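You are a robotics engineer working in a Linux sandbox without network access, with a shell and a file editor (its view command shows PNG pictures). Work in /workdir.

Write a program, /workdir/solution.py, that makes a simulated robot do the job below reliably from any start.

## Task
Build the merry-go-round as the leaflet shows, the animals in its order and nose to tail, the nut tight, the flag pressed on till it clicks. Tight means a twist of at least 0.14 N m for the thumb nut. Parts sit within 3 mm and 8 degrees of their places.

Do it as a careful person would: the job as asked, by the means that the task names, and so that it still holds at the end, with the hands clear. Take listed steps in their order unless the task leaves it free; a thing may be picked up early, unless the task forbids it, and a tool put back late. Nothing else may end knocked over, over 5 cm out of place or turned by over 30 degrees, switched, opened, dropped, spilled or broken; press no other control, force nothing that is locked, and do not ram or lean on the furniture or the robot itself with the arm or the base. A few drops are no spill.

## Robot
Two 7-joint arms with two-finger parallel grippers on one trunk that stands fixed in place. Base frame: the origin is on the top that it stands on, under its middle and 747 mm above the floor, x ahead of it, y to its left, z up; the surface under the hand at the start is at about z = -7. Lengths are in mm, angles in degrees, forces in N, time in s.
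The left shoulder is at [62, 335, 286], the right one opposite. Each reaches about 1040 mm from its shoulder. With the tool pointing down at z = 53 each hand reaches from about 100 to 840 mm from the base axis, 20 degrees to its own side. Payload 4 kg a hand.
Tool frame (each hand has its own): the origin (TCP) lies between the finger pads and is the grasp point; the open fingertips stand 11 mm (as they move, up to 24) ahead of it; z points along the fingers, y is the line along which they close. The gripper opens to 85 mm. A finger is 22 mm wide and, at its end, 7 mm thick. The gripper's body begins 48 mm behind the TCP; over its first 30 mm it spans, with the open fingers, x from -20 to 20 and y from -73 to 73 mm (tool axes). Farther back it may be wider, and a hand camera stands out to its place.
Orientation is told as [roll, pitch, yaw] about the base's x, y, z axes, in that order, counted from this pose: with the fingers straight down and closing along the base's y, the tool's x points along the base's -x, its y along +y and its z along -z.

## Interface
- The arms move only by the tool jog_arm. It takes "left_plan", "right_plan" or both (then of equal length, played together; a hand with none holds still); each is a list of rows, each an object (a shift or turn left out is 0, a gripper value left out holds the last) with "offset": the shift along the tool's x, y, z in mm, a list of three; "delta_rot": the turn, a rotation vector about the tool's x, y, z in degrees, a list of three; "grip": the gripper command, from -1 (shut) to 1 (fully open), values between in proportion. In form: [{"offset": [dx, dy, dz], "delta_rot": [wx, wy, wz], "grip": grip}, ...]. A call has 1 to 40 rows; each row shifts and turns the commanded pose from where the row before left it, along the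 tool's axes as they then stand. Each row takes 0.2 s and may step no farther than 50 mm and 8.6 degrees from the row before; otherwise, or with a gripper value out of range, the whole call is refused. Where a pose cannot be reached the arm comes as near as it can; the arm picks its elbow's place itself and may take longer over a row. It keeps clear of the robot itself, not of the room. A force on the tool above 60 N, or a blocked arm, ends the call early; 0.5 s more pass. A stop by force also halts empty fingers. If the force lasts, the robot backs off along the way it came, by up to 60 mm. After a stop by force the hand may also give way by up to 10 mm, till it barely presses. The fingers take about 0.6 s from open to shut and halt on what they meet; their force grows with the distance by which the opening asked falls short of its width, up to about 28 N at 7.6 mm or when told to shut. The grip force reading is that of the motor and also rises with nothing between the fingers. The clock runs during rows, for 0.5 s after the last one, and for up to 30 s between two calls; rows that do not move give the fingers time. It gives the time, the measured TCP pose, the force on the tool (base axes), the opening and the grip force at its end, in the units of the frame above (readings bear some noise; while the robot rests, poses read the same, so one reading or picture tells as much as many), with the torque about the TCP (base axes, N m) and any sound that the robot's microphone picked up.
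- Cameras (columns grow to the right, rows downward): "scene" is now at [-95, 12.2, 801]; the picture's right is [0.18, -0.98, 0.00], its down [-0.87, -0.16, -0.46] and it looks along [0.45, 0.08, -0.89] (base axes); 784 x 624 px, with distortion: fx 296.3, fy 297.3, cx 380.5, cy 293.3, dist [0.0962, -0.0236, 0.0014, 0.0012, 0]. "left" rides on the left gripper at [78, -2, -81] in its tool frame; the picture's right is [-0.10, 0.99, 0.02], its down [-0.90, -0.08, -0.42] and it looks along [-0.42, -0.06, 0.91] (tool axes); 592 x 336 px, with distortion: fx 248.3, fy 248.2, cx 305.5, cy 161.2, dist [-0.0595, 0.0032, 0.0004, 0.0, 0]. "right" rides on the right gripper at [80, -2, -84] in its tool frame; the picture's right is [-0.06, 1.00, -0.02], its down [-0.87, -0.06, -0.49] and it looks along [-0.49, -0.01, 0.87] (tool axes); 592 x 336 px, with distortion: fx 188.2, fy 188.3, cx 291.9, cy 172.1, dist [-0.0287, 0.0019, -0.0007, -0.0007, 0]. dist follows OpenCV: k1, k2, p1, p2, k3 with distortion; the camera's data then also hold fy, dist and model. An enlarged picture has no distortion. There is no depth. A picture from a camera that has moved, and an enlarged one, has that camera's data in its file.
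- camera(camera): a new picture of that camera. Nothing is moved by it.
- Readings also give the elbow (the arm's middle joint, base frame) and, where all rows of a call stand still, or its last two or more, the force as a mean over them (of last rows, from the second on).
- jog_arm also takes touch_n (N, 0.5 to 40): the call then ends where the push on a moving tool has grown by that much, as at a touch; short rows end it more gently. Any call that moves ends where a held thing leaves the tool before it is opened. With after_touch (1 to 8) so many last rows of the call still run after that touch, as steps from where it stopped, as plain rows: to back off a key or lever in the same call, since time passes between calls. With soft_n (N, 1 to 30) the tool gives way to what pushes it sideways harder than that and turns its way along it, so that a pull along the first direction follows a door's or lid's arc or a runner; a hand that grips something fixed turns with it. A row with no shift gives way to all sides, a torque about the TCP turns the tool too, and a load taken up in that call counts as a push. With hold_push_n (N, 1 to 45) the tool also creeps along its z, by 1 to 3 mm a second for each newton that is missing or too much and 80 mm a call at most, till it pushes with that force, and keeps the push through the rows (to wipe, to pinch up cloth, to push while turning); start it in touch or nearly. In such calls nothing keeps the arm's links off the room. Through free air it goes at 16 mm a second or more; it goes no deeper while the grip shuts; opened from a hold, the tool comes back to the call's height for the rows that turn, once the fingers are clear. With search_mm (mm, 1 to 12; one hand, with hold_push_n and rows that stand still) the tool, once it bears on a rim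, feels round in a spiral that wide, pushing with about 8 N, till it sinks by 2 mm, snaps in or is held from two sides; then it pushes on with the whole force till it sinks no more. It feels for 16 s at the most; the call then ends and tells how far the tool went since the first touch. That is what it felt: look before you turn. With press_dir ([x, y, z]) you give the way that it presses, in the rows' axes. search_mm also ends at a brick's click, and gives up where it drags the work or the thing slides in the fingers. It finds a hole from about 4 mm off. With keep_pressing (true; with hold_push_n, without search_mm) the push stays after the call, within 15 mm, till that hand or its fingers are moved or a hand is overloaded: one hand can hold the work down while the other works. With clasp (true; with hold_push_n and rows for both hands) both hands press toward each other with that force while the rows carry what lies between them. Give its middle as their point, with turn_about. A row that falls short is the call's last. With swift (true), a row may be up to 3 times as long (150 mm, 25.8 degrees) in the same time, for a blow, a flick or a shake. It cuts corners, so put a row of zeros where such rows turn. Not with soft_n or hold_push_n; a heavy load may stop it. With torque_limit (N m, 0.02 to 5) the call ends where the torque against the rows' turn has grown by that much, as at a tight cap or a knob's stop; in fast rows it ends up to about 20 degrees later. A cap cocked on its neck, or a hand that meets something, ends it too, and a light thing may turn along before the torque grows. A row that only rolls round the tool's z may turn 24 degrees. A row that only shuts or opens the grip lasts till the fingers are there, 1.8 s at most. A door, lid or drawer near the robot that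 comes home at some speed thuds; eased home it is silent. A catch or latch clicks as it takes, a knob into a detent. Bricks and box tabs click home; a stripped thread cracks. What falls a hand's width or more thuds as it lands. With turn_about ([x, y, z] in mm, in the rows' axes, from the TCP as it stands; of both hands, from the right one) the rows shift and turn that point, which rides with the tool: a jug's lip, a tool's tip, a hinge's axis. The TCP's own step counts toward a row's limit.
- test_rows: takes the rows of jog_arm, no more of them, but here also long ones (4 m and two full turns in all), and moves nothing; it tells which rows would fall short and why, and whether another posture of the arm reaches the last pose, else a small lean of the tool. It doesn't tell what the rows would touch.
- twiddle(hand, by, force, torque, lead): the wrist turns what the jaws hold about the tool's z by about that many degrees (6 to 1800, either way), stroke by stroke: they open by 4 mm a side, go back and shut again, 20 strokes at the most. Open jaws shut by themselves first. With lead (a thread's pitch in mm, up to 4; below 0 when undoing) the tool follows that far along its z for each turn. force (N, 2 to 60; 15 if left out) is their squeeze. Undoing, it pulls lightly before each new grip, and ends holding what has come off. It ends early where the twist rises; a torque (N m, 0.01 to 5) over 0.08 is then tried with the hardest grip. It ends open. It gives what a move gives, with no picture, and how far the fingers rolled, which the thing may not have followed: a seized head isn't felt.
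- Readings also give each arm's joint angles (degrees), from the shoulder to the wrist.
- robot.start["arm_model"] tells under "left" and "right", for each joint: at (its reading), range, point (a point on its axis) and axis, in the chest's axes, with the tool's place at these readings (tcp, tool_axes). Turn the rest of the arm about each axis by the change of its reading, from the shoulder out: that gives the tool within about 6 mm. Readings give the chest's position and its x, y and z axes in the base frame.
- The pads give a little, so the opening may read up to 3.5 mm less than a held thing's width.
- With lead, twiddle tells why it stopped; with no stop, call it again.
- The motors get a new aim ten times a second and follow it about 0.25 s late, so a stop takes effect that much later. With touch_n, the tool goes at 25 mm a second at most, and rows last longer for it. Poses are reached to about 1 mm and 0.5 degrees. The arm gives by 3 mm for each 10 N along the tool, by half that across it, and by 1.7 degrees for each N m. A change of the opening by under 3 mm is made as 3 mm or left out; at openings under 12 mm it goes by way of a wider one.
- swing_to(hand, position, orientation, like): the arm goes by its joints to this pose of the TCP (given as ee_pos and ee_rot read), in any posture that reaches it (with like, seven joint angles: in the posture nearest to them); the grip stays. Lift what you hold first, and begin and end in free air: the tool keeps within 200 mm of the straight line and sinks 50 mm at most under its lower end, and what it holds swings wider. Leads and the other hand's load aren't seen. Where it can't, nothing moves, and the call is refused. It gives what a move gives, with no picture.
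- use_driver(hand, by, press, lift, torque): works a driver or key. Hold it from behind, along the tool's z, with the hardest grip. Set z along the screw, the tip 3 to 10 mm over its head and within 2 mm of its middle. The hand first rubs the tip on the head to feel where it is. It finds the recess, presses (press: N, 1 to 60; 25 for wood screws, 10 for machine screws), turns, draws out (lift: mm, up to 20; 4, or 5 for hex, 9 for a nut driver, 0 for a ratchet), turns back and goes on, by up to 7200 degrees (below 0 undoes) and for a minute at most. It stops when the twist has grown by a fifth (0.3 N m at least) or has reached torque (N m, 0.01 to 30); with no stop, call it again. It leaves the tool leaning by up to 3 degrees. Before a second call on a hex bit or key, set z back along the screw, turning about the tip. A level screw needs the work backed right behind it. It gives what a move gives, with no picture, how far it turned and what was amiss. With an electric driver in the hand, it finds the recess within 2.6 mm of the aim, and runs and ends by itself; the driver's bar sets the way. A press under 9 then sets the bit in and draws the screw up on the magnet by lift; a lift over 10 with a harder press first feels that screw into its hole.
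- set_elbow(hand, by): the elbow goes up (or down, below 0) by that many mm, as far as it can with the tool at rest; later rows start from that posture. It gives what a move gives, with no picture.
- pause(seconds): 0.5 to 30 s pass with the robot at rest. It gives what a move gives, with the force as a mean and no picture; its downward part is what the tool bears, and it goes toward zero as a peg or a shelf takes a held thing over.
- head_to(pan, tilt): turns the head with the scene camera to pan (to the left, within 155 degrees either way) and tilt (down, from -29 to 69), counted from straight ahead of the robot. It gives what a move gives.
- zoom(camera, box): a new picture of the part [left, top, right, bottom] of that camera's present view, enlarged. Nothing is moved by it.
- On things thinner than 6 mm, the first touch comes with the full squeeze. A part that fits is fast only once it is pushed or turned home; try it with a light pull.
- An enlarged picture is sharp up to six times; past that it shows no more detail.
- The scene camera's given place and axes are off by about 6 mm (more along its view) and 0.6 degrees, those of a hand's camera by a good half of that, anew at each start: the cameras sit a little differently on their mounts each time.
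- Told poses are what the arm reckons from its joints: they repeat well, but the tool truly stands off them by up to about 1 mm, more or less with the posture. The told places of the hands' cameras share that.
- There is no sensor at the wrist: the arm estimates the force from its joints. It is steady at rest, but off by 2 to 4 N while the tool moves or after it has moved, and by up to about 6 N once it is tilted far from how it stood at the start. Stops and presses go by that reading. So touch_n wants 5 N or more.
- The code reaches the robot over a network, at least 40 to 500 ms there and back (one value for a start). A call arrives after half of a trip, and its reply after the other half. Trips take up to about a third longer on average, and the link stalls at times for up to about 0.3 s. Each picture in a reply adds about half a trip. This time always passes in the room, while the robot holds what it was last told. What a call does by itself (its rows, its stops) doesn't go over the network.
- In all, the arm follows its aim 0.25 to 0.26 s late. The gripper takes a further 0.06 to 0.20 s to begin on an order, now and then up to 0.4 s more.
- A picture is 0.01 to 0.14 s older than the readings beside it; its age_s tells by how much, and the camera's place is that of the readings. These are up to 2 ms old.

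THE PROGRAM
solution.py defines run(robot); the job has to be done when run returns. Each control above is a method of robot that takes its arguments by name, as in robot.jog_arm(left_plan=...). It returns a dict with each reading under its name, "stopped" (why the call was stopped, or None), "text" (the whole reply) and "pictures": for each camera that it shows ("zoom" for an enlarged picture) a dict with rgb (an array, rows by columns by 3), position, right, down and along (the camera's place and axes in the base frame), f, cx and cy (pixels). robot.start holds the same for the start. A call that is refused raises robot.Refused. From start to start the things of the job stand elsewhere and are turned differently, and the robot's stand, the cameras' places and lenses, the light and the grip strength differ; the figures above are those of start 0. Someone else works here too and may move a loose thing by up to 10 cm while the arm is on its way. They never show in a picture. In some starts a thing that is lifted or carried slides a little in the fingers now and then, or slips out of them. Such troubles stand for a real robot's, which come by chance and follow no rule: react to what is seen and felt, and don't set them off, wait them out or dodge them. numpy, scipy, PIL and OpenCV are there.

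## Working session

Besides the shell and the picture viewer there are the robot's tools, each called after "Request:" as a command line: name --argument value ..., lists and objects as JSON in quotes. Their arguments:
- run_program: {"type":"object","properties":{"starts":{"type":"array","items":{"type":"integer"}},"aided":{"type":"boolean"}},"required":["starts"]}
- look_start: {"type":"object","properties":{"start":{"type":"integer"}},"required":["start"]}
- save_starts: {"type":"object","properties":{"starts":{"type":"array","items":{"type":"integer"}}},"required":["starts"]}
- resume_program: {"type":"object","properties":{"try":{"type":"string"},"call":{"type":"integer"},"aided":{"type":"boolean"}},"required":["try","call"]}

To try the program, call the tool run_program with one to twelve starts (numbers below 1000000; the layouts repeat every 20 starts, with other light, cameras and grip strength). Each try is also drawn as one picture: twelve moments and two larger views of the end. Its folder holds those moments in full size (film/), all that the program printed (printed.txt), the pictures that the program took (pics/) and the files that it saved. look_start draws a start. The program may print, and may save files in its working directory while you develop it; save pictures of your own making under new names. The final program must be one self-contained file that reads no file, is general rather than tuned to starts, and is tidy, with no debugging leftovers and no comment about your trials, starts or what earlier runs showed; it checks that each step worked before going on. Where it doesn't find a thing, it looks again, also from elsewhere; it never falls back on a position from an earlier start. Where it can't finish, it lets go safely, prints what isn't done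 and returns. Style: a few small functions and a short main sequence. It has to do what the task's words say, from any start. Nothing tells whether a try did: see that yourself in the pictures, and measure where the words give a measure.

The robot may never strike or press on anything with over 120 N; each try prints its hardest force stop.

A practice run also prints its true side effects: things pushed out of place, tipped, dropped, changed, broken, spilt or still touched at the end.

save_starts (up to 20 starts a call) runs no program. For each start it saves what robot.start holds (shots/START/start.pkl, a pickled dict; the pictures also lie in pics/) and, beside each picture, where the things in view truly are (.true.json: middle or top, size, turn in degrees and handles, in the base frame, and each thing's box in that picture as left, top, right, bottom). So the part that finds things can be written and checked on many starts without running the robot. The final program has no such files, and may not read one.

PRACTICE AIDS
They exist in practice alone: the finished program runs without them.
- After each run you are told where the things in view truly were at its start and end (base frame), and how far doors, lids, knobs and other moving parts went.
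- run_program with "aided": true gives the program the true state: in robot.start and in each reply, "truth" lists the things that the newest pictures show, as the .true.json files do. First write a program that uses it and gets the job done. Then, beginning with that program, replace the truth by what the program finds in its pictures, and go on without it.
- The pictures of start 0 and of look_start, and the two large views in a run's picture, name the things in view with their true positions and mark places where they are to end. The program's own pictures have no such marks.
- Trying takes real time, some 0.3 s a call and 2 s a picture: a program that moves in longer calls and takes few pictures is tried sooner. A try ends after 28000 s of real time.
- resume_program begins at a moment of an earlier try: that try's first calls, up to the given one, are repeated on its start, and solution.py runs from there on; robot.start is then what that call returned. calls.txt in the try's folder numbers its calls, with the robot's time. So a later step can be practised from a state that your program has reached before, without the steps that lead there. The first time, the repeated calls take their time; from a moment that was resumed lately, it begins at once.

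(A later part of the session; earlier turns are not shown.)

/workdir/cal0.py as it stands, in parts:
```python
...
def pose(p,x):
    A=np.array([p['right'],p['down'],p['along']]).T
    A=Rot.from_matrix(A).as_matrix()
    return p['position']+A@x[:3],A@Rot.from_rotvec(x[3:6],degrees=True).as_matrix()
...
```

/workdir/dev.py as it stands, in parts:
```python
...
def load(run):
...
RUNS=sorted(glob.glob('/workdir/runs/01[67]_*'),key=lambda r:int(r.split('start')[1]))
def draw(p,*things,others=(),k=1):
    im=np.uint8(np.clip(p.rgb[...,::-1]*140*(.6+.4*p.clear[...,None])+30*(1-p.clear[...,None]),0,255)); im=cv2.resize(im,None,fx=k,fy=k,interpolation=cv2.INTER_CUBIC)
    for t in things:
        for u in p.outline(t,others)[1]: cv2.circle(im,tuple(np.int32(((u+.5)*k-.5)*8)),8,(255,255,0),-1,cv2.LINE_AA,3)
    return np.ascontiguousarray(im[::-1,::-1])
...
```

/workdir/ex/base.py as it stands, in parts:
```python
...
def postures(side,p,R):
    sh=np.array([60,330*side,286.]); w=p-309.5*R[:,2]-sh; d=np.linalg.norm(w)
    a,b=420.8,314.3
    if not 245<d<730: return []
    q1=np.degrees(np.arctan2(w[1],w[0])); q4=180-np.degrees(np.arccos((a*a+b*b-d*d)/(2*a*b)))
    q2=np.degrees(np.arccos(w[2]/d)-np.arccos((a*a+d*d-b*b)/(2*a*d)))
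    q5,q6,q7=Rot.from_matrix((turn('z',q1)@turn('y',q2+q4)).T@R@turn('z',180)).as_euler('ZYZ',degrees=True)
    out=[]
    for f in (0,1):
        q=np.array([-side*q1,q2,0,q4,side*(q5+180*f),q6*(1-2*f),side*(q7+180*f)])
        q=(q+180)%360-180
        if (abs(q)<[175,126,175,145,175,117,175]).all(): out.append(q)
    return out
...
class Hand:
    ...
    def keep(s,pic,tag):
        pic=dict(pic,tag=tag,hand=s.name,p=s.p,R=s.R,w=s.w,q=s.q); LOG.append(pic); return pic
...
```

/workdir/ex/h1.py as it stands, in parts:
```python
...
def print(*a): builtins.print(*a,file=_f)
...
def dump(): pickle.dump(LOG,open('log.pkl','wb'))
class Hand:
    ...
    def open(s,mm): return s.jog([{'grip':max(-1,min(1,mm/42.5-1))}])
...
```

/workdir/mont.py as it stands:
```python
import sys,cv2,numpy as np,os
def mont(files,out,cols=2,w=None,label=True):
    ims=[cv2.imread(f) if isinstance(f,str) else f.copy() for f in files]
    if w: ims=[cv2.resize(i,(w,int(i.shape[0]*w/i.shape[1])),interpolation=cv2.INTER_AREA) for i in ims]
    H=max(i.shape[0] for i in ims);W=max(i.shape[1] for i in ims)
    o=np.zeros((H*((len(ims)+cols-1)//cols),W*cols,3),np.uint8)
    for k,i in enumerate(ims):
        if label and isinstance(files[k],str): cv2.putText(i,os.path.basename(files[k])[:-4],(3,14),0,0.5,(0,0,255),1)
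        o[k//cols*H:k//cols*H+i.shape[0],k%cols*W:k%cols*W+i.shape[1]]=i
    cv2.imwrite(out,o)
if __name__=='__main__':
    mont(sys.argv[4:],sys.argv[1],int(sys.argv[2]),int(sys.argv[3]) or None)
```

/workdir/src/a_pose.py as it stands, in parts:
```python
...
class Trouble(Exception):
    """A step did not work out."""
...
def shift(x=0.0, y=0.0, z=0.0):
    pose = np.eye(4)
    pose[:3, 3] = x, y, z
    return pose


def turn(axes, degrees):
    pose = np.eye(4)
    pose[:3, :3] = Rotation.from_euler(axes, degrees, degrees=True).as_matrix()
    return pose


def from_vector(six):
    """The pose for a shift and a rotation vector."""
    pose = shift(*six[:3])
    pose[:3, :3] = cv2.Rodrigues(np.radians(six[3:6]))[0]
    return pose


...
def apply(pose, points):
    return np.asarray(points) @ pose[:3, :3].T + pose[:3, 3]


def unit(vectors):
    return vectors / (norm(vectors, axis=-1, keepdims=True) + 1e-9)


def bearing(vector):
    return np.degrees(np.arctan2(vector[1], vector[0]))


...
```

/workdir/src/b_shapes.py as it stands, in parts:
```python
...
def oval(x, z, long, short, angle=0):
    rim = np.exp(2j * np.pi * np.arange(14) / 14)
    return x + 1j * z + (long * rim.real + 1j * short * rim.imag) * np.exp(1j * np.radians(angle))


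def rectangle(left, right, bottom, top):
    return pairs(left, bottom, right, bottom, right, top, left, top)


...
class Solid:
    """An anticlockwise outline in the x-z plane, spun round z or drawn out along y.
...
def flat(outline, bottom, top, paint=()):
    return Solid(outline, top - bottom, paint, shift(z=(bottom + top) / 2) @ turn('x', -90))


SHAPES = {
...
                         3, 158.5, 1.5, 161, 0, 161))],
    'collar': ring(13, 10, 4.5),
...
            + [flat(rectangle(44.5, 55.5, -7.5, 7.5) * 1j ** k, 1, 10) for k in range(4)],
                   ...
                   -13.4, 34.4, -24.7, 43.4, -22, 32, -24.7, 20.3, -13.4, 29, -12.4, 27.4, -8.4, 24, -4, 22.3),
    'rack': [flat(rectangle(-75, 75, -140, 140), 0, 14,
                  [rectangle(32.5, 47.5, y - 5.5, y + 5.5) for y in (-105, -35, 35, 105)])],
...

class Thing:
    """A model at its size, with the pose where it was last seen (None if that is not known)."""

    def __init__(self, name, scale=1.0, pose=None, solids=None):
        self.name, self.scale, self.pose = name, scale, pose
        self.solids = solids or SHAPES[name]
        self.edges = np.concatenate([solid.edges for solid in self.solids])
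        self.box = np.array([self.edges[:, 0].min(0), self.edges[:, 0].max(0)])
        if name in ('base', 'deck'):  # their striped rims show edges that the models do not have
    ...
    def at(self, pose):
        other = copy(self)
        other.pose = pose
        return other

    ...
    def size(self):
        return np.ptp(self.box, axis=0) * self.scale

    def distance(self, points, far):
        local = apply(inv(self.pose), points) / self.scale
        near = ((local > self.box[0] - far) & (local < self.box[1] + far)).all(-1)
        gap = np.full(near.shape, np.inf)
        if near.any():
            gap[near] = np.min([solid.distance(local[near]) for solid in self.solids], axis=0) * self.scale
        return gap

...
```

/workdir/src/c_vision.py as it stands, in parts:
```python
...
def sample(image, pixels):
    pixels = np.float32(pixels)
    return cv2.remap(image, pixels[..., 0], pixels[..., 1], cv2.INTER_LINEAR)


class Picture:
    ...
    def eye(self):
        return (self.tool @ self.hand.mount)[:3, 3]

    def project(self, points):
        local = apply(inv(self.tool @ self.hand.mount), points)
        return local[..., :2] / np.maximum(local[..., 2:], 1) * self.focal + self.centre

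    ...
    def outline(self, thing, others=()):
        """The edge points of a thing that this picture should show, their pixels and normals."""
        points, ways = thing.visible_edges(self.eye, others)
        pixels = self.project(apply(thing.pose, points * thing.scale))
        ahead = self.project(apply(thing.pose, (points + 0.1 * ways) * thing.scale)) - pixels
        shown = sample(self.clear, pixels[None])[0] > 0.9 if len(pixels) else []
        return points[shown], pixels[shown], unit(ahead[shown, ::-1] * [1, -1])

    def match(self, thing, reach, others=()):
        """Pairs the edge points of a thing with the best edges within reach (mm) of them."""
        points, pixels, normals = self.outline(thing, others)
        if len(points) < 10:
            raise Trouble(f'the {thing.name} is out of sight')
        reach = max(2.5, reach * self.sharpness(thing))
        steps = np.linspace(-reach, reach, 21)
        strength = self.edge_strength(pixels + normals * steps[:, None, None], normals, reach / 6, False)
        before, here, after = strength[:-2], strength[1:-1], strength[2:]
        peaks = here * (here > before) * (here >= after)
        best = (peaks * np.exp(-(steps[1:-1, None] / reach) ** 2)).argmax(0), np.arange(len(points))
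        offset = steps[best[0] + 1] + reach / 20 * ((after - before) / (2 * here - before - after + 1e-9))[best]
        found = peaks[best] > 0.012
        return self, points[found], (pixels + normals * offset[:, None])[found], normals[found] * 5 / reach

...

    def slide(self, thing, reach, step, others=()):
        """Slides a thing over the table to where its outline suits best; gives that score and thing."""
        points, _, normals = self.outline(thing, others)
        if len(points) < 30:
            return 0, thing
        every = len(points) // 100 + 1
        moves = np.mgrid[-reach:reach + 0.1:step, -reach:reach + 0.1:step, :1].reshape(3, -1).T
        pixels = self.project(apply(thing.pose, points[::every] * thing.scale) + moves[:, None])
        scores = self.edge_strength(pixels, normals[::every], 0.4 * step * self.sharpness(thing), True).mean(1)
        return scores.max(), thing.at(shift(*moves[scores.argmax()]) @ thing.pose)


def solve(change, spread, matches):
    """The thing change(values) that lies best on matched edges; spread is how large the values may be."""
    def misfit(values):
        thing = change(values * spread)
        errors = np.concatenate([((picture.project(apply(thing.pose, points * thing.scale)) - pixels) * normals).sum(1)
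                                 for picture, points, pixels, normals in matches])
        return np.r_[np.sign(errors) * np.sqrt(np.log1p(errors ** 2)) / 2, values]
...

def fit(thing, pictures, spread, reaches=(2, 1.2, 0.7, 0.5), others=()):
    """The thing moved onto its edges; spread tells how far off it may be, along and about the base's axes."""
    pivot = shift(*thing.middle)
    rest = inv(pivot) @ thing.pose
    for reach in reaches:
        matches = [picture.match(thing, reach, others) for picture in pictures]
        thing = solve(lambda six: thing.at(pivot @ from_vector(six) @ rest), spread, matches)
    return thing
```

View /workdir/v/a.png

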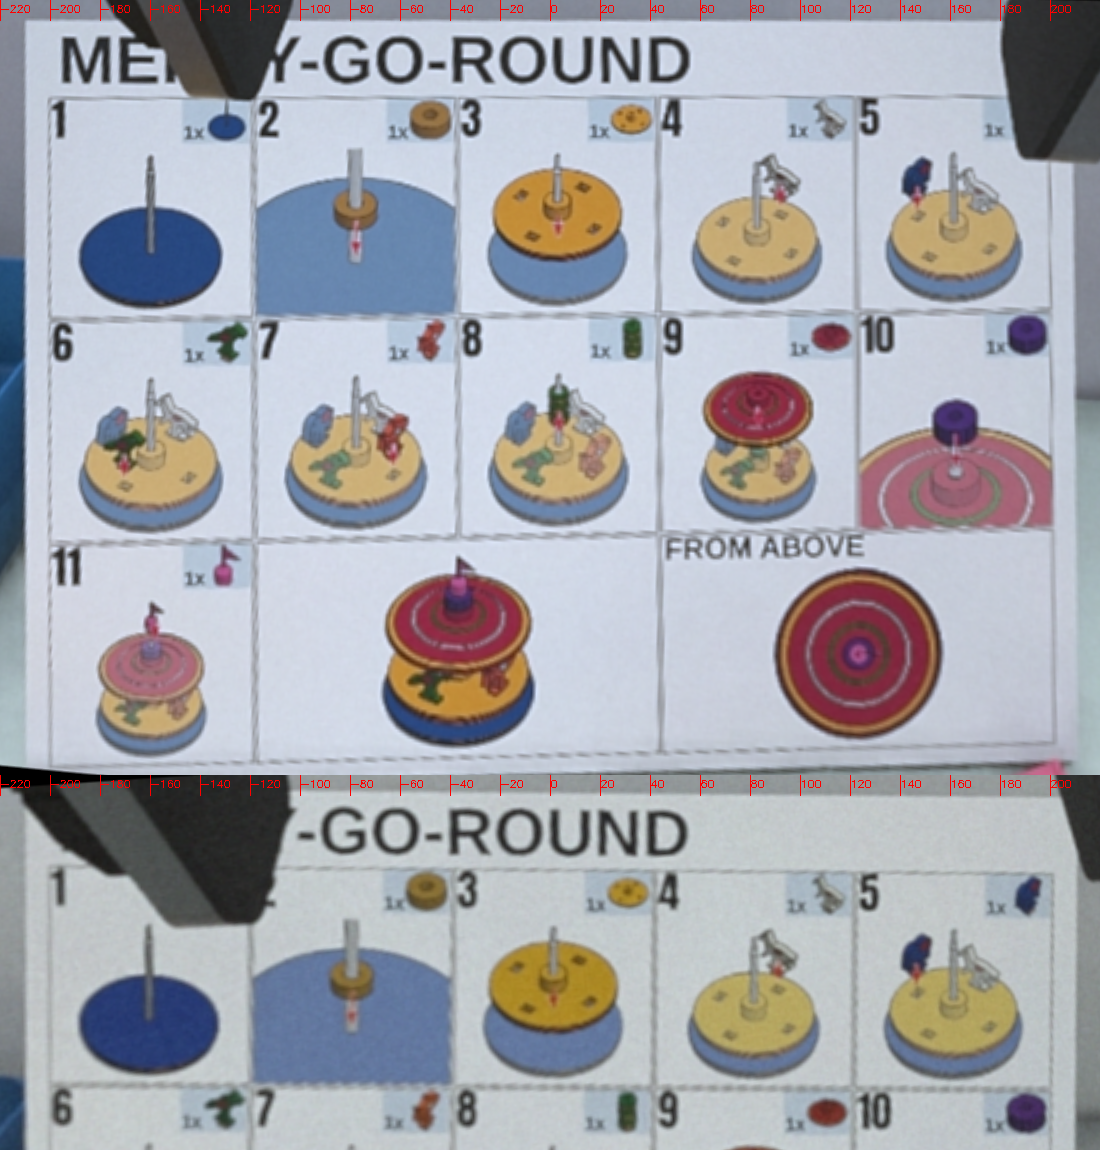

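```bash
cd /workdir && python - <<'E'
s=open('src/b_shapes.py').read()
a=s.index("    'rack': ["); b=s.index("class Thing")
s=s[:a]+'''    'rack': [flat(rectangle(-75, 75, -140, 140), 0, 14)],
    'leaflet': [Solid(rectangle(-210, 210, 0, 297), 2, [rectangle(-200, 200, 10, 266), oval(121, 48, 32, 32)], SHEET)],
}
ANIMALS = ('horse', 'elephant', 'parrot', 'fish')

# The patch of colour that gives a thing away: its hue (None for white), its radius and its place.
PATCHES = {
    'base': (223, 70, (0, 0, 18)), 'collar': (46, 12, (0, 0, 7)), 'deck': (46, 65, (0, 0, 10)),
    'column': (130, 12, (0, 0, 33)), 'roof': (358, 65, (0, 0, 12)), 'nut': (268, 13, (0, 0, 8)),
    'flag': (332, 10, (0, 0, 9)), 'horse': (None, 12, (0, 0, 30)), 'elephant': (226, 13, (0, 0, 30)),
    'parrot': (128, 13, (0, 0, 30)), 'fish': (22, 13, (0, 0, 30)), 'rack': (36, 80, (0, 0, 14)),
    'leaflet': (355, 35, apply(SHEET, (121, 0, 48))),
}


'''+s[b:]
s=s.replace("SHAPES = {","SHEET = turn('xz', [-28, -90])  # the leaflet leans back\nSHAPES = {")
s=s.replace('''    def distance(self, points, far):''','''    def resting_ways(self, fallen):
        """The poses in which it may stand or lie on a level top."""
        ways, step = [np.eye(4)], {'deck': 8, 'rack': 4, 'leaflet': 4}.get(self.name, 12)
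        yaws = {'deck': range(0, 90, step), 'rack': range(0, 180, step), 'leaflet': range(-32, 33, step)}
        if self.name == 'flag':
            ways = [shift(z=10.4 * self.scale) @ turn('zy', [roll, 96]) for roll in range(76, 290, 52)]
        elif fallen and self.name in (*ANIMALS, 'column'):
            ways = [shift(z=self.size[1] / 2) @ turn('x', side) for side in (-90, 90)]
        elif self.name not in (*ANIMALS, *yaws):
            return ways
        return [turn('z', yaw) @ way for yaw in yaws.get(self.name, range(0, 360, step)) for way in ways]

    def distance(self, points, far):''')
open('src/b_shapes.py','w').write(s)
E
cat >> src/c_vision.py <<'E'

def likeness(rgb, name):
    """From 0 to 1 for each pixel: how like the colour of a thing it is."""
    hue, saturation, value = np.moveaxis(cv2.cvtColor(rgb, cv2.COLOR_RGB2HSV), 2, 0)
    if PATCHES[name][0] is None:
        return np.clip(rgb.min(2) - 0.4, 0, 1)
    pale = {'rack': 0.05, 'collar': 0.35, 'deck': 0.35, 'fish': 0.4}.get(name, 0.15)
    off = abs((hue - PATCHES[name][0] + 180) % 360 - 180) / (18 if 10 < PATCHES[name][0] < 60 else 32)
    return np.clip(2 - 2 * off, 0, 1) * np.clip((saturation - pale) / 0.25, 0, 1) * (value > 0.15)


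def recognise(picture, guesses, reach, others=()):
    """The best of several guesses at a thing, moved onto its edges, and its score."""
    step = max(1.5, reach / 8)
    rough = sorted((picture.slide(guess, reach, step) for guess in guesses), key=lambda pair: -pair[0])
    fitted = [(0, guesses[0])]
    for score, thing in rough[:4]:
        if score > 0.3:
            thing = fit(thing, picture, (5, 5, 3, 1, 1, 5), np.geomspace(1.5 * step, 0.7, 5), others)
            fitted.append((picture.score(thing, others), thing))
    return max(fitted, key=lambda pair: pair[0])

E
python - <<'E'
s=open('/workdir/src/c_vision.py').read()
s=s.replace("def fit(thing, pictures,","def fit(thing, picture,").replace("""        matches = [picture.match(thing, reach, others) for picture in pictures]
        thing = solve(lambda six: thing.at(pivot @ from_vector(six) @ rest), spread, matches)""","""        thing = solve(lambda six: thing.at(pivot @ from_vector(six) @ rest), spread, picture.match(thing, reach, others))""")
s=s.replace("            raise Trouble(f'the {thing.name} is out of sight')","            return []").replace("return self, points[found], (pixels + normals * offset[:, None])[found], normals[found] * 5 / reach","return [(self, points[found], (pixels + normals * offset[:, None])[found], normals[found] * 5 / reach)]")
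s=s.replace("errors = np.concatenate([((picture","errors = np.concatenate([[]] + [((picture")
s=s.replace('''    def slide(self''','''    def tint(self, thing):
        """The share of a thing's place in the picture that has its colour."""
        mask = np.zeros(self.clear.shape, np.uint8)
        cv2.fillConvexPoly(mask, cv2.convexHull(np.int32(self.outline(thing)[1])), 1)
        return likeness(self.rgb, thing.name)[mask > 0].mean()

    def slide(self''')
open('/workdir/src/c_vision.py','w').write(s)
E
cat > src/e_room.py <<'E'

# ---------------------------------------------------------------- the room

class Room:
    """What is known about the table and the things on it."""

    def __init__(self):
        self.things = {name: Thing(name) for name in SHAPES}
        self.table = -5.0
        arm = [Solid(rectangle(0, 50, -20, 400)), flat(rectangle(-56, 56, -56, 56), -20, 10)]
        mast = [Solid(rectangle(0, 60, -20, 900)), flat(rectangle(-60, 85, -55, 55), 90, 170)]
        self.fixtures = [Thing('arm', 1, shift(60, y), arm) for y in (-330, 330)] + [Thing('mast', 1, shift(), mast)]

    def __getitem__(self, name):
        return self.things[name]

    def others(self, *names):
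        return [t for t in self.things.values() if t.pose is not None and t.name not in names] + self.fixtures

    def ground(self, points):
        """The height of the table or the rack under points."""
        rack, points = self['rack'], np.asarray(points)
        if rack.pose is None:
            return np.full(points.shape[:-1], self.table)
        over = (abs(apply(inv(rack.pose), points)) < rack.size / 2)[..., :2].all(-1)
        return self.table + over * rack.size[2]

    def spots(self, picture, name):
        """The likeliest places of a thing by its colour, leaving out what is known to be something else."""
        _, radius, place = PATCHES[name]
        grid = np.moveaxis(np.mgrid[-40:620:2.0, -680:700:2.0, :1][..., 0], 0, 2)
        grid[..., 2] = self.ground(grid) + place[2]
        like = sample(likeness(picture.rgb, name) * picture.clear, picture.project(grid))
        patch = cv2.GaussianBlur(like, (0, 0), radius / 4) - cv2.GaussianBlur(like, (0, 0), radius * 0.8)
        peaks = (patch == cv2.dilate(patch, np.ones((radius, radius)))) & (patch > 0.07)
        spots = grid[peaks][np.argsort(-patch[peaks])]
        rays = spots[:, None] + unit(picture.eye - spots)[:, None] * np.c_[-30:400:5]
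        taken = np.any([t.distance(rays, 5).min(1, initial=9) < 3 for t in self.others(name, 'rack')], axis=0)
        return spots[~taken]

    def guesses(self, picture, name, spot, fallen):
        """The thing in each pose in which it might show its colour at a spot."""
        thing, sight = self[name], picture.eye - spot
        for way in thing.resting_ways(fallen):
            patch = apply(way, np.multiply(PATCHES[name][2], thing.scale))
            place = spot + sight * (self.ground(spot) + patch[2] - spot[2]) / sight[2]
            yield thing.at(shift(*(place - patch)) @ way)

E
cat > t10.py <<'E'
from dev import *
C=pickle.load(open('cal.pkl','rb')); ims=[]; keep={}
for r in RUNS[1:]:
    T,hands,P=load(r); i=int(r.split('start')[1]); room=Room(); t0=time.time()
    for n in hands: hands[n].mount,b,s,_=C[i,n]
    room.table=b[2,3]
    for t in room.things.values(): t.scale=1 if t.name=='leaflet' else s
    o=[]
    for n in 'leaflet base deck roof rack column elephant parrot fish horse collar nut flag'.split():
        c=np.array(T[n]['centre']); ranks=''; done=None
        for p in P:
            if (p.tag=='leaf') if n=='leaflet' else (p.tag=='wide' and (p.hand.name=='left')==(n in('deck','roof'))):
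                sp=room.spots(p,n); cc=c if n!='leaflet' else apply(shift(*c)@turn('z',T[n]['yaw']+90),[-72,-121,0])
                d=norm((sp-cc)[:,:2],axis=1); k=np.nonzero(d<max(26,PATCHES[n][1]*.8))[0]; ranks+=str(min(9,k[0])) if len(k) else '-'
                z=[q for q in P if q.tag=='far '+n and abs(q.tool-p.tool).max()<1] or ([p] if n in('leaflet','base','rack') else [])
                if len(k) and z and not(done and done[0]>.7):
                    done=*recognise(z[0],list(room.guesses(p,n,sp[k[0]],False)),max(14,PATCHES[n][1]*.5),room.others(n)),z[0],d[k[0]]
        if done:
            sc,t,z,d=done; room[n].pose=t.pose; e=t.middle-c; dy=(bearing(t.pose[:,0])-T[n]['yaw']+(90 if n in('rack','leaflet') else 0)); m={'deck':90,'rack':180,'leaflet':180}.get(n,360); dy=(dy+m/2)%m-m/2
            if n=='leaflet': e=(inv(shift(*c)@turn('z',T[n]['yaw']+90))@t.pose)[:3,3]+[95,0,132.5]
            bad=norm(e)>4 or (n in ANIMALS+('deck','rack') and abs(dy)>4) or sc<.7
            o.append(f"{n[:4]} {ranks} {sc:.2f}/{z.tint(t):.1f}"+(f" !!{e.round()} {dy:.0f}" if bad else '')); keep[i,n]=t.pose
            if bad or n=='flag': ims.append(draw(z,t,others=room.others(n))[:,130:462] if n not in('rack','leaflet','base') else cv2.resize(draw(z,t),(332,188)))
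        else: o.append(f'{n[:4]} {ranks}')
    print(i,' | '.join(o),int(time.time()-t0))
mont(ims[:30],'v/a.png',6,210); pickle.dump(keep,open('keep.pkl','wb'))
E
python t10.py
```

```text
1 leaf 0 0.78/0.0 !![2. 7. 6.] -4 | base 000 0.89/0.5 | deck 001 0.95/0.9 | roof 000 0.96/0.7 | rack 000 0.90/0.7 | colu 010 0.96/0.4 | elep 005 0.96/0.9 | parr 000 0.81/0.6 | fish 001 0.89/0.7 | hors 306 0.83/0.6 | coll 00- | nut 000 0.91/0.5 | flag 000 0.64/0.4 !![-4. -7. -5.] -172 3
2 leaf 0 0.79/0.0 | base 000 0.89/0.7 | deck 000 0.97/0.5 | roof 000 0.96/0.5 | rack 110 0.94/0.5 | colu 000 0.94/0.3 | elep 221 0.84/0.5 | parr 000 0.89/0.7 | fish 000 0.89/0.6 | hors 791 0.97/0.8 | coll 000 0.88/0.9 | nut 00- 0.96/0.9 | flag 000 0.82/0.5 3
3 leaf 0 0.82/0.1 !![-0. -0.  5.] -0 | base 000 0.94/0.5 | deck 000 0.97/0.7 | roof 000 0.99/0.7 | rack 000 0.96/0.7 | colu 000 0.95/0.3 | elep 003 0.93/0.8 | parr 000 0.87/0.5 | fish 000 0.87/0.7 | hors 023 0.84/0.6 | coll -00 0.95/0.9 | nut -00 0.91/0.8 | flag 000 0.80/0.5 3
4 leaf 0 0.80/0.1 !![ 1. -1.  5.] 0 | base 000 0.89/0.5 | deck 000 0.96/0.6 | roof 000 0.98/0.7 | rack --0 0.65/0.7 !![  2. -16.  -1.] 0 | colu 010 0.92/0.4 | elep 000 0.84/0.5 | parr 100 0.90/0.8 | fish 000 0.89/0.8 | hors 001 0.88/0.5 | coll 000 0.89/0.8 | nut 000 0.95/0.7 | flag 000 0.84/0.6 3
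5 leaf 0 0.83/0.1 !![-2.  1.  7.] -1 | base 000 0.95/0.7 | deck 000 0.97/0.6 | roof 000 0.99/0.7 | rack 000 0.61/0.7 !![ -5. -22.  -2.] 1 | colu 020 0.94/0.5 | elep 002 0.98/0.9 | parr 000 0.88/0.7 | fish 000 0.87/0.7 | hors 302 0.85/0.6 | coll 000 0.91/0.8 | nut 000 0.92/0.8 | flag 000 0.77/0.5 !![3. 1. 6.] -8 3
6 leaf 0 0.70/0.1 !![ 8. -1.  3.] -0 | base 000 0.96/0.7 | deck 000 0.95/1.0 | roof 000 0.95/0.6 | rack 000 0.93/0.8 !![ 0.  5. -0.] 0 | colu 000 0.95/0.3 | elep 001 0.88/0.6 | parr 000 0.86/0.4 | fish 000 0.86/0.9 | hors 537 0.85/0.8 !![2. 0. 3.] -179 | coll 000 0.98/0.9 | nut 000 0.94/0.8 | flag 000 0.68/0.6 !![-2.  2. -5.] 12 3
9 leaf 2 0.84/0.0 !![ 0. -3.  6.] -1 | base 000 0.90/0.5 | deck 000 0.95/1.0 | roof 000 0.99/0.7 | rack --- | colu 000 0.94/0.4 !![-6. -0. -9.] 60 | elep 102 0.91/0.8 !![ -4.   3. -12.] 179 | parr 000 0.82/0.6 !![-3. -3. -9.] -1 | fish 000 0.85/0.6 !![-3.  2. -6.] -0 | hors 101 0.88/0.8 !![ -3.  -2. -14.] -0 | coll 00- | nut 000 0.94/0.8 | flag 000 0.82/0.5 2
11 leaf 0 0.75/0.1 !![-3. -5.  2.] 3 | base 000 0.91/0.6 | deck 101 0.00/0.3 !![-3. 41. -7.] -42 | roof 000 0.97/0.6 | rack 00- 0.74/0.8 !![  0. -15.  -4.] 0 | colu 000 0.92/0.3 | elep 001 0.83/0.5 | parr 000 0.80/0.6 | fish 000 0.91/0.9 | hors 230 0.85/0.4 | coll 00- | nut 000 0.94/0.8 | flag 000 0.78/0.5 3
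12 leaf 0 0.89/0.1 !![-2. -0.  7.] -0 | base 000 0.96/0.5 | deck 100 0.97/0.6 | roof 000 0.97/0.7 | rack 000 0.96/0.8 | colu 010 0.96/0.4 | elep 003 0.82/0.7 | parr 000 0.92/0.5 | fish 000 0.91/0.8 | hors 301 0.43/0.5 !![4. 1. 1.] 4 | coll 000 0.98/0.4 | nut 000 0.89/0.7 | flag 000 0.55/0.6 !![-1.  1. -9.] 1 3
14 leaf 0 0.83/0.1 !![-3.  0.  7.] -0 | base 000 0.82/0.5 | deck 000 0.93/1.0 | roof 000 0.96/0.6 | rack 000 0.90/0.8 | colu 000 0.97/0.4 | elep 000 0.85/0.5 | parr 000 0.83/0.6 | fish 000 0.93/0.9 | hors 925 0.83/0.7 | coll -00 0.96/0.9 | nut 000 0.98/0.9 | flag 000 0.82/0.6 3
15 leaf 0 0.86/0.1 !![-0.  1.  5.] -0 | base 000 0.89/0.6 | deck 000 0.97/0.5 | roof 000 0.99/0.7 | rack 000 0.88/0.8 | colu 000 0.96/0.4 | elep 100 0.88/0.7 | parr 000 0.82/0.6 | fish 000 0.90/0.8 | hors 995 0.87/0.5 | coll 000 0.97/0.9 | nut 000 0.93/0.7 | flag 000 0.85/0.5 !![ -3.   1. -10.] 0 3
17 leaf 0 0.88/0.1 !![-1.  0.  5.] -0 | base 000 0.93/0.5 | deck 000 0.95/1.0 | roof 000 0.98/0.7 | rack --- | colu 000 0.95/0.4 !![ -5.  -0. -10.] -126 | elep 211 0.78/0.5 !![-3.  1. -8.] 1 | parr 000 0.81/0.6 !![ -3.  -3. -12.] 0 | fish 000 0.84/0.8 !![-1. -2. -5.] 0 | hors 087 0.87/0.8 !![ -2.   0. -15.] 180 | coll 000 0.93/0.9 | nut 000 0.98/0.8 | flag 000 0.62/0.5 !![-4.  3. -9.] 1 3
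```

```bash
cd /workdir && ls && cat src/a_pose.py && cat src/b_shapes.py
```

```text
__pycache__
cal.pkl
cal0.py
cal1.py
dev.py
ex
keep.pkl
lg.sh
mont.py
pics
runs
sh.py
shots
solution.py
src
start0
t1.py
t10.py
t2.py
t3.py
t4.py
t5.py
t6.py
t7.py
t8.py
t9.py
tr.py
v
x4.npy
"""Builds the merry-go-round from its leaflet.

Every thing has a small solid model. Colour tells where to look for it, its edges in enlarged
pictures give its pose, and the same model keeps the hands clear of it.
Poses are 4 x 4 matrices; lengths are in mm, angles in degrees.
"""
from copy import copy
from itertools import product

import cv2
import numpy as np
from numpy.linalg import inv, norm
from scipy.optimize import least_squares, linear_sum_assignment
from scipy.spatial.transform import Rotation


class Trouble(Exception):
    """A step did not work out."""


# ---------------------------------------------------------------- poses and arm kinematics

def shift(x=0.0, y=0.0, z=0.0):
    pose = np.eye(4)
    pose[:3, 3] = x, y, z
    return pose


def turn(axes, degrees):
    pose = np.eye(4)
    pose[:3, :3] = Rotation.from_euler(axes, degrees, degrees=True).as_matrix()
    return pose


def from_vector(six):
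    """The pose for a shift and a rotation vector."""
    pose = shift(*six[:3])
    pose[:3, :3] = cv2.Rodrigues(np.radians(six[3:6]))[0]
    return pose


def to_vector(pose):
    return np.r_[pose[:3, 3], Rotation.from_matrix(pose[:3, :3]).as_rotvec(degrees=True)]


def apply(pose, points):
    return np.asarray(points) @ pose[:3, :3].T + pose[:3, 3]


def unit(vectors):
    return vectors / (norm(vectors, axis=-1, keepdims=True) + 1e-9)


def bearing(vector):
    return np.degrees(np.arctan2(vector[1], vector[0]))


def tilt(pose):
    return np.degrees(np.arccos(np.clip(pose[2, 2], -1, 1)))


def tool_at(point, yaw, lean):
    """A tool pose with the fingers down, leaning towards its camera (or away, below 0)."""
    return shift(*point) @ turn('yz', [180 - lean, yaw])


UPPER_ARM, FOREARM, WRIST = 420.8, 314.3, 309.5


def forward(shoulder, q):
    """The tool pose for six joint angles, with the elbow straight above the arm."""
    return (shift(*shoulder) @ turn('ZY', q[:2]) @ shift(z=UPPER_ARM) @ turn('y', q[2])
            @ shift(z=FOREARM) @ turn('ZYZ', q[3:]) @ shift(z=WRIST) @ turn('z', 180))


def postures(shoulder, pose):
    """All sets of six joint angles that give a tool pose, whatever the joints' ranges."""
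    wrist = apply(pose, [0, 0, -WRIST]) - shoulder
    span = np.clip(norm(wrist), 150, 730)
    pan = bearing(wrist)
    bend = np.arccos((span ** 2 - UPPER_ARM ** 2 - FOREARM ** 2) / (2 * UPPER_ARM * FOREARM))
    pitch = np.degrees(np.arccos(unit(wrist)[2]) - np.arcsin(FOREARM * np.sin(bend) / span))
    bend = np.degrees(bend)
    rest = turn('ZY', [pan, pitch + bend]).T[:3, :3] @ pose[:3, :3] * [-1, -1, 1]
    twist, flex, roll = bearing(rest[:, 2]), tilt(rest), bearing(rest[2] * [-1, 1, 1])
    return np.array([[pan, pitch, bend, twist + 180 * i, flex * (-1) ** i, roll + 180 * j]
                     for i, j in product(range(-1, 2), range(-2, 3)) if (i + j) % 2 == 0])


# ---------------------------------------------------------------- models of the things

def pairs(*numbers):
    """Points of a plane, as complex numbers."""
    return np.reshape(numbers, (-1, 2)) @ [1, 1j]


def oval(x, z, long, short, angle=0):
    rim = np.exp(2j * np.pi * np.arange(14) / 14)
    return x + 1j * z + (long * rim.real + 1j * short * rim.imag) * np.exp(1j * np.radians(angle))


def rectangle(left, right, bottom, top):
    return pairs(left, bottom, right, bottom, right, top, left, top)


def upright(point, y=0.0):
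    return np.array([point.real, y, point.imag])


def dots(outline, spacing):
    """Points along a closed outline, each with the direction of its side."""
    for start, side in zip(outline, np.roll(outline, -1) - outline):
        count = int(np.ceil(abs(side) / spacing))
        for k in range(count):
            yield start + side * (k + 0.5) / count, side / abs(side)


class Solid:
    """An anticlockwise outline in the x-z plane, spun round z or drawn out along y.

    Its edges are rows of point, direction and the normals of the two faces that meet there.
    Paint is a list of outlines on the flat faces; on a spun solid, a corner without a bend is paint.
    """

    def __init__(self, outline, thickness=None, paint=(), pose=np.eye(4)):
        self.outline, self.thickness, self.to_local = outline, thickness, inv(pose)
        self.sides = np.roll(outline, -1) - outline
        normals = -1j * self.sides / abs(self.sides)
        corners = [[upright(v) for v in row] for row in zip(outline, np.roll(normals, 1), normals)]
        spacing = max(2, np.ptp(outline.real) / 25, np.ptp(outline.imag) / 25)
        rows = self.drawn_edges(corners, spacing, paint) if thickness else self.spun_edges(corners, spacing)
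        self.edges = np.array(list(rows)) @ pose[:3, :3].T
        self.edges[:, 0] += pose[:3, 3]

    def spun_edges(self, corners, spacing):
        across = np.array([0, 1.0, 0])
        rings = [([point, across, a, b], int(np.clip(3 * point[0], 12, 72))) for point, a, b in corners if point[0]]
        for point, way in dots(self.outline, spacing):
            normal, bend = upright(-1j * way), across * way.imag * np.tan(np.pi / 48)
            if way.imag > 0.5:
                rings.append(([upright(point), upright(way), normal - bend, normal + bend], 48))
        for edge, count in rings:
            yield from np.array(edge) @ Rotation.from_euler('z', np.c_[:count] * 2 * np.pi / count).as_matrix()

    def drawn_edges(self, corners, spacing, paint):
        across, half = np.array([0, 1.0, 0]), self.thickness / 2
        for (point, a, b), y in product(corners, (-0.6, 0, 0.6)):
            yield point + across * y * half, across, a, b
        for face, line in product((-1, 1), (self.outline, *paint)):
            for point, way in dots(line, spacing):
                other = upright(-1j * way) if line is self.outline else across * face
                yield upright(point, half * face), upright(way), across * face, other

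    def distance(self, points):
        """How far points lie outside the solid (below 0 inside)."""
        x, y, z = apply(self.to_local, points).T
        offset = ((x if self.thickness else np.hypot(x, y)) + 1j * z)[:, None] - self.outline
        gap = abs(offset - np.clip((offset / self.sides).real, 0, 1) * self.sides).min(1)
        gap[np.angle(np.roll(offset, -1, 1) * offset.conj()).sum(1) > np.pi] *= -1
        if not self.thickness:
            return gap
        beside = abs(y) - self.thickness / 2
        return np.where((gap > 0) & (beside > 0), np.hypot(gap, beside), np.maximum(gap, beside))


def ring(radius, height, bore, stripes=()):
    return [Solid(np.r_[bore, radius + 1j * np.r_[0, stripes, height], bore + 1j * height])]


def animal(saddle, eye, *body):
    foot = pairs(-4, 4, -12, 4, -12, 0, -7, 0, -7, -9, 7, -9, 7, 0, 12, 0, 12, 4, 4, 4)
    return [Solid(np.r_[foot, pairs(*body)], 10, [oval(*saddle), oval(*eye, 1.5, 1.5)[::2]])]


def flat(outline, bottom, top, paint=()):
    return Solid(outline, top - bottom, paint, shift(z=(bottom + top) / 2) @ turn('x', -90))


SHEET = turn('xz', [-28, -90])  # the leaflet leans back
SHAPES = {
    'base': [Solid(pairs(0, 0, 77.6, 0, 77.6, 15.2, 77.2, 16, 76.2, 16.8, 68, 20, 4, 20, 4, 140, 3, 142,
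                         3, 158.5, 1.5, 161, 0, 161))],
    'collar': ring(13, 10, 4.5),
    'deck': [Solid(pairs(4.4, 0, 71.9, 0, 71.9, 10, 15, 10, 15, 28, 4.4, 28))]
            + [flat(rectangle(44.5, 55.5, -7.5, 7.5) * 1j ** k, 1, 10) for k in range(4)],
    'column': ring(11, 44, 4.5, [6, 9, 20, 23, 34, 37]),
    'roof': [Solid(np.r_[4.4, 75, np.interp([75, 72, 66, 48, 45, 28, 24, 15], [15, 75], [15 + 20j, 75 + 4j]),
                         15 + 32j, 4.4 + 32j])],
    'nut': ring(14, 13, 4.3),
    'flag': [Solid(pairs(3, 0, 9, 0, 9, 15, 1.8, 18.5, 1.8, 46, 0, 46, 0, 13, 3, 13)),
             Solid(pairs(1, 30, 21, 38, 1, 46), 2)],
    'horse': animal((-3, 30.4, 6, 4), (17, 43.3), 4, 20.3, 9.2, 22, 17.8, 11.1, 21.6, 12.8, 13.2, 25.6,
                    17.5, 38.7, 24, 36, 25.5, 39.9, 16.6, 48.2, 14.8, 48.2, 13, 52, 12, 47.5, 6.4, 34.4,
                    -3, 35.6, -10, 34.6, -15, 31.7, -24.6, 28.7, -23.6, 22.6, -17.2, 26.6, -16.8, 24.6,
                    -21.5, 12.5, -18, 10.7, -10, 21.3, -4, 20.2),
    'elephant': animal((-6.1, 34.6, 7.9, 7), (16.9, 38.4), 4, 20, 5, 20, 5.8, 10, 12.8, 10, 12.9, 26.8,
                       18.6, 28.2, 22, 16.8, 25.7, 17.6, 22.8, 36, 21.6, 41, 17.8, 45.4, 13, 47, 8.5, 45.6,
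                       4.3, 42.2, -3.5, 44, -11, 42.7, -16, 40, -19.6, 35.8, -20.8, 31, -19.6, 26.3,
                       -17.8, 23.6, -16.8, 10.2, -9.9, 10.2, -9, 19, -4, 18),
    'parrot': animal((0, 28.3, 8.9, 4.5, 35), (15, 44.3), 4, 21, 7.5, 23.3, 11.5, 26.6, 14.2, 30.8,
                     15.2, 35.6, 19, 38.5, 23.7, 37.9, 23.7, 43.7, 19.3, 46.3, 17, 49.2, 13, 50.3, 9, 49.1,
                     6, 45.6, 5.5, 40.4, 0, 39.3, -5, 36.3, -9.3, 30, -11.3, 24.1, -25.4, 15, -23.7, 10.2,
                     -9, 18.3, -4, 19),
    'fish': animal((2, 30.2, 6.9, 4.1, -15), (17, 33.2), 4, 20.6, 12, 21.5, 18.3, 23.8, 22.4, 27.4,
                   23.9, 31.5, 22.4, 35.8, 18.3, 39.3, 12, 41.6, 8, 42.2, -2.9, 49.4, -3.9, 41, -8.4, 39.3,
                   -13.4, 34.4, -24.7, 43.4, -22, 32, -24.7, 20.3, -13.4, 29, -12.4, 27.4, -8.4, 24, -4, 22.3),
    'rack': [flat(rectangle(-75, 75, -140, 140), 0, 14)],
    'leaflet': [Solid(rectangle(-210, 210, 0, 297), 2, [rectangle(-200, 200, 10, 266), oval(121, 48, 32, 32)], SHEET)],
}
ANIMALS = ('horse', 'elephant', 'parrot', 'fish')

# The patch of colour that gives a thing away: its hue (None for white), its radius and its place.
PATCHES = {
    'base': (223, 70, (0, 0, 18)), 'collar': (46, 12, (0, 0, 7)), 'deck': (46, 65, (0, 0, 10)),
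    'column': (130, 12, (0, 0, 33)), 'roof': (358, 65, (0, 0, 12)), 'nut': (268, 13, (0, 0, 8)),
    'flag': (332, 10, (0, 0, 9)), 'horse': (None, 12, (0, 0, 30)), 'elephant': (226, 13, (0, 0, 30)),
    'parrot': (128, 13, (0, 0, 30)), 'fish': (22, 13, (0, 0, 30)), 'rack': (36, 80, (0, 0, 14)),
    'leaflet': (355, 35, apply(SHEET, (121, 0, 48))),
}


class Thing:
    """A model at its size, with the pose where it was last seen (None if that is not known)."""

    def __init__(self, name, scale=1.0, pose=None, solids=None):
        self.name, self.scale, self.pose = name, scale, pose
        self.solids = solids or SHAPES[name]
        self.edges = np.concatenate([solid.edges for solid in self.solids])
        self.box = np.array([self.edges[:, 0].min(0), self.edges[:, 0].max(0)])
        if name in ('base', 'deck'):  # their striped rims show edges that the models do not have
            self.edges = self.edges[self.edges[:, 0, 2] > 9]
        bend = (unit(self.edges[:, 2]) * unit(self.edges[:, 3])).sum(1)
        self.marked = (bend < 0.8) | (bend > 0.9999)

    def at(self, pose):
        other = copy(self)
        other.pose = pose
        return other

    @property
    def middle(self):
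        return apply(self.pose, self.box.mean(0) * self.scale)

    @property
    def size(self):
        return np.ptp(self.box, axis=0) * self.scale

    def resting_ways(self, fallen):
        """The poses in which it may stand or lie on a level top."""
        ways, step = [np.eye(4)], {'deck': 8, 'rack': 4, 'leaflet': 4}.get(self.name, 12)
        yaws = {'deck': range(0, 90, step), 'rack': range(0, 180, step), 'leaflet': range(-32, 33, step)}
        if self.name == 'flag':
            ways = [shift(z=10.4 * self.scale) @ turn('zy', [roll, 96]) for roll in range(76, 290, 52)]
        elif fallen and self.name in (*ANIMALS, 'column'):
            ways = [shift(z=self.size[1] / 2) @ turn('x', side) for side in (-90, 90)]
        elif self.name not in (*ANIMALS, *yaws):
            return ways
        return [turn('z', yaw) @ way for yaw in yaws.get(self.name, range(0, 360, step)) for way in ways]

    def distance(self, points, far):
        local = apply(inv(self.pose), points) / self.scale
        near = ((local > self.box[0] - far) & (local < self.box[1] + far)).all(-1)
        gap = np.full(near.shape, np.inf)
        if near.any():
            gap[near] = np.min([solid.distance(local[near]) for solid in self.solids], axis=0) * self.scale
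        return gap

    def visible_edges(self, eye, others=()):
        """Points and directions of the edges that show from a place, in the model's own frame."""
        sight = unit(apply(inv(self.pose), eye) / self.scale - self.edges[:, 0])
        facing = (self.edges[:, 2:] * sight[:, None]).sum(2) > 0
        shown = np.where(self.marked, facing.any(1), facing[:, 0] != facing[:, 1])
        edges, sight = self.edges[shown], sight[shown]
        steps = 1 + np.arange(14)[:, None] ** 1.7
        rays = apply(self.pose, (edges[:, :1] + sight[:, None] * steps) * self.scale)
        free = np.all([thing.distance(rays, 0).min(1) > -0.1 for thing in (self, *others)], axis=0)
        return edges[free, 0], edges[free, 1]
```

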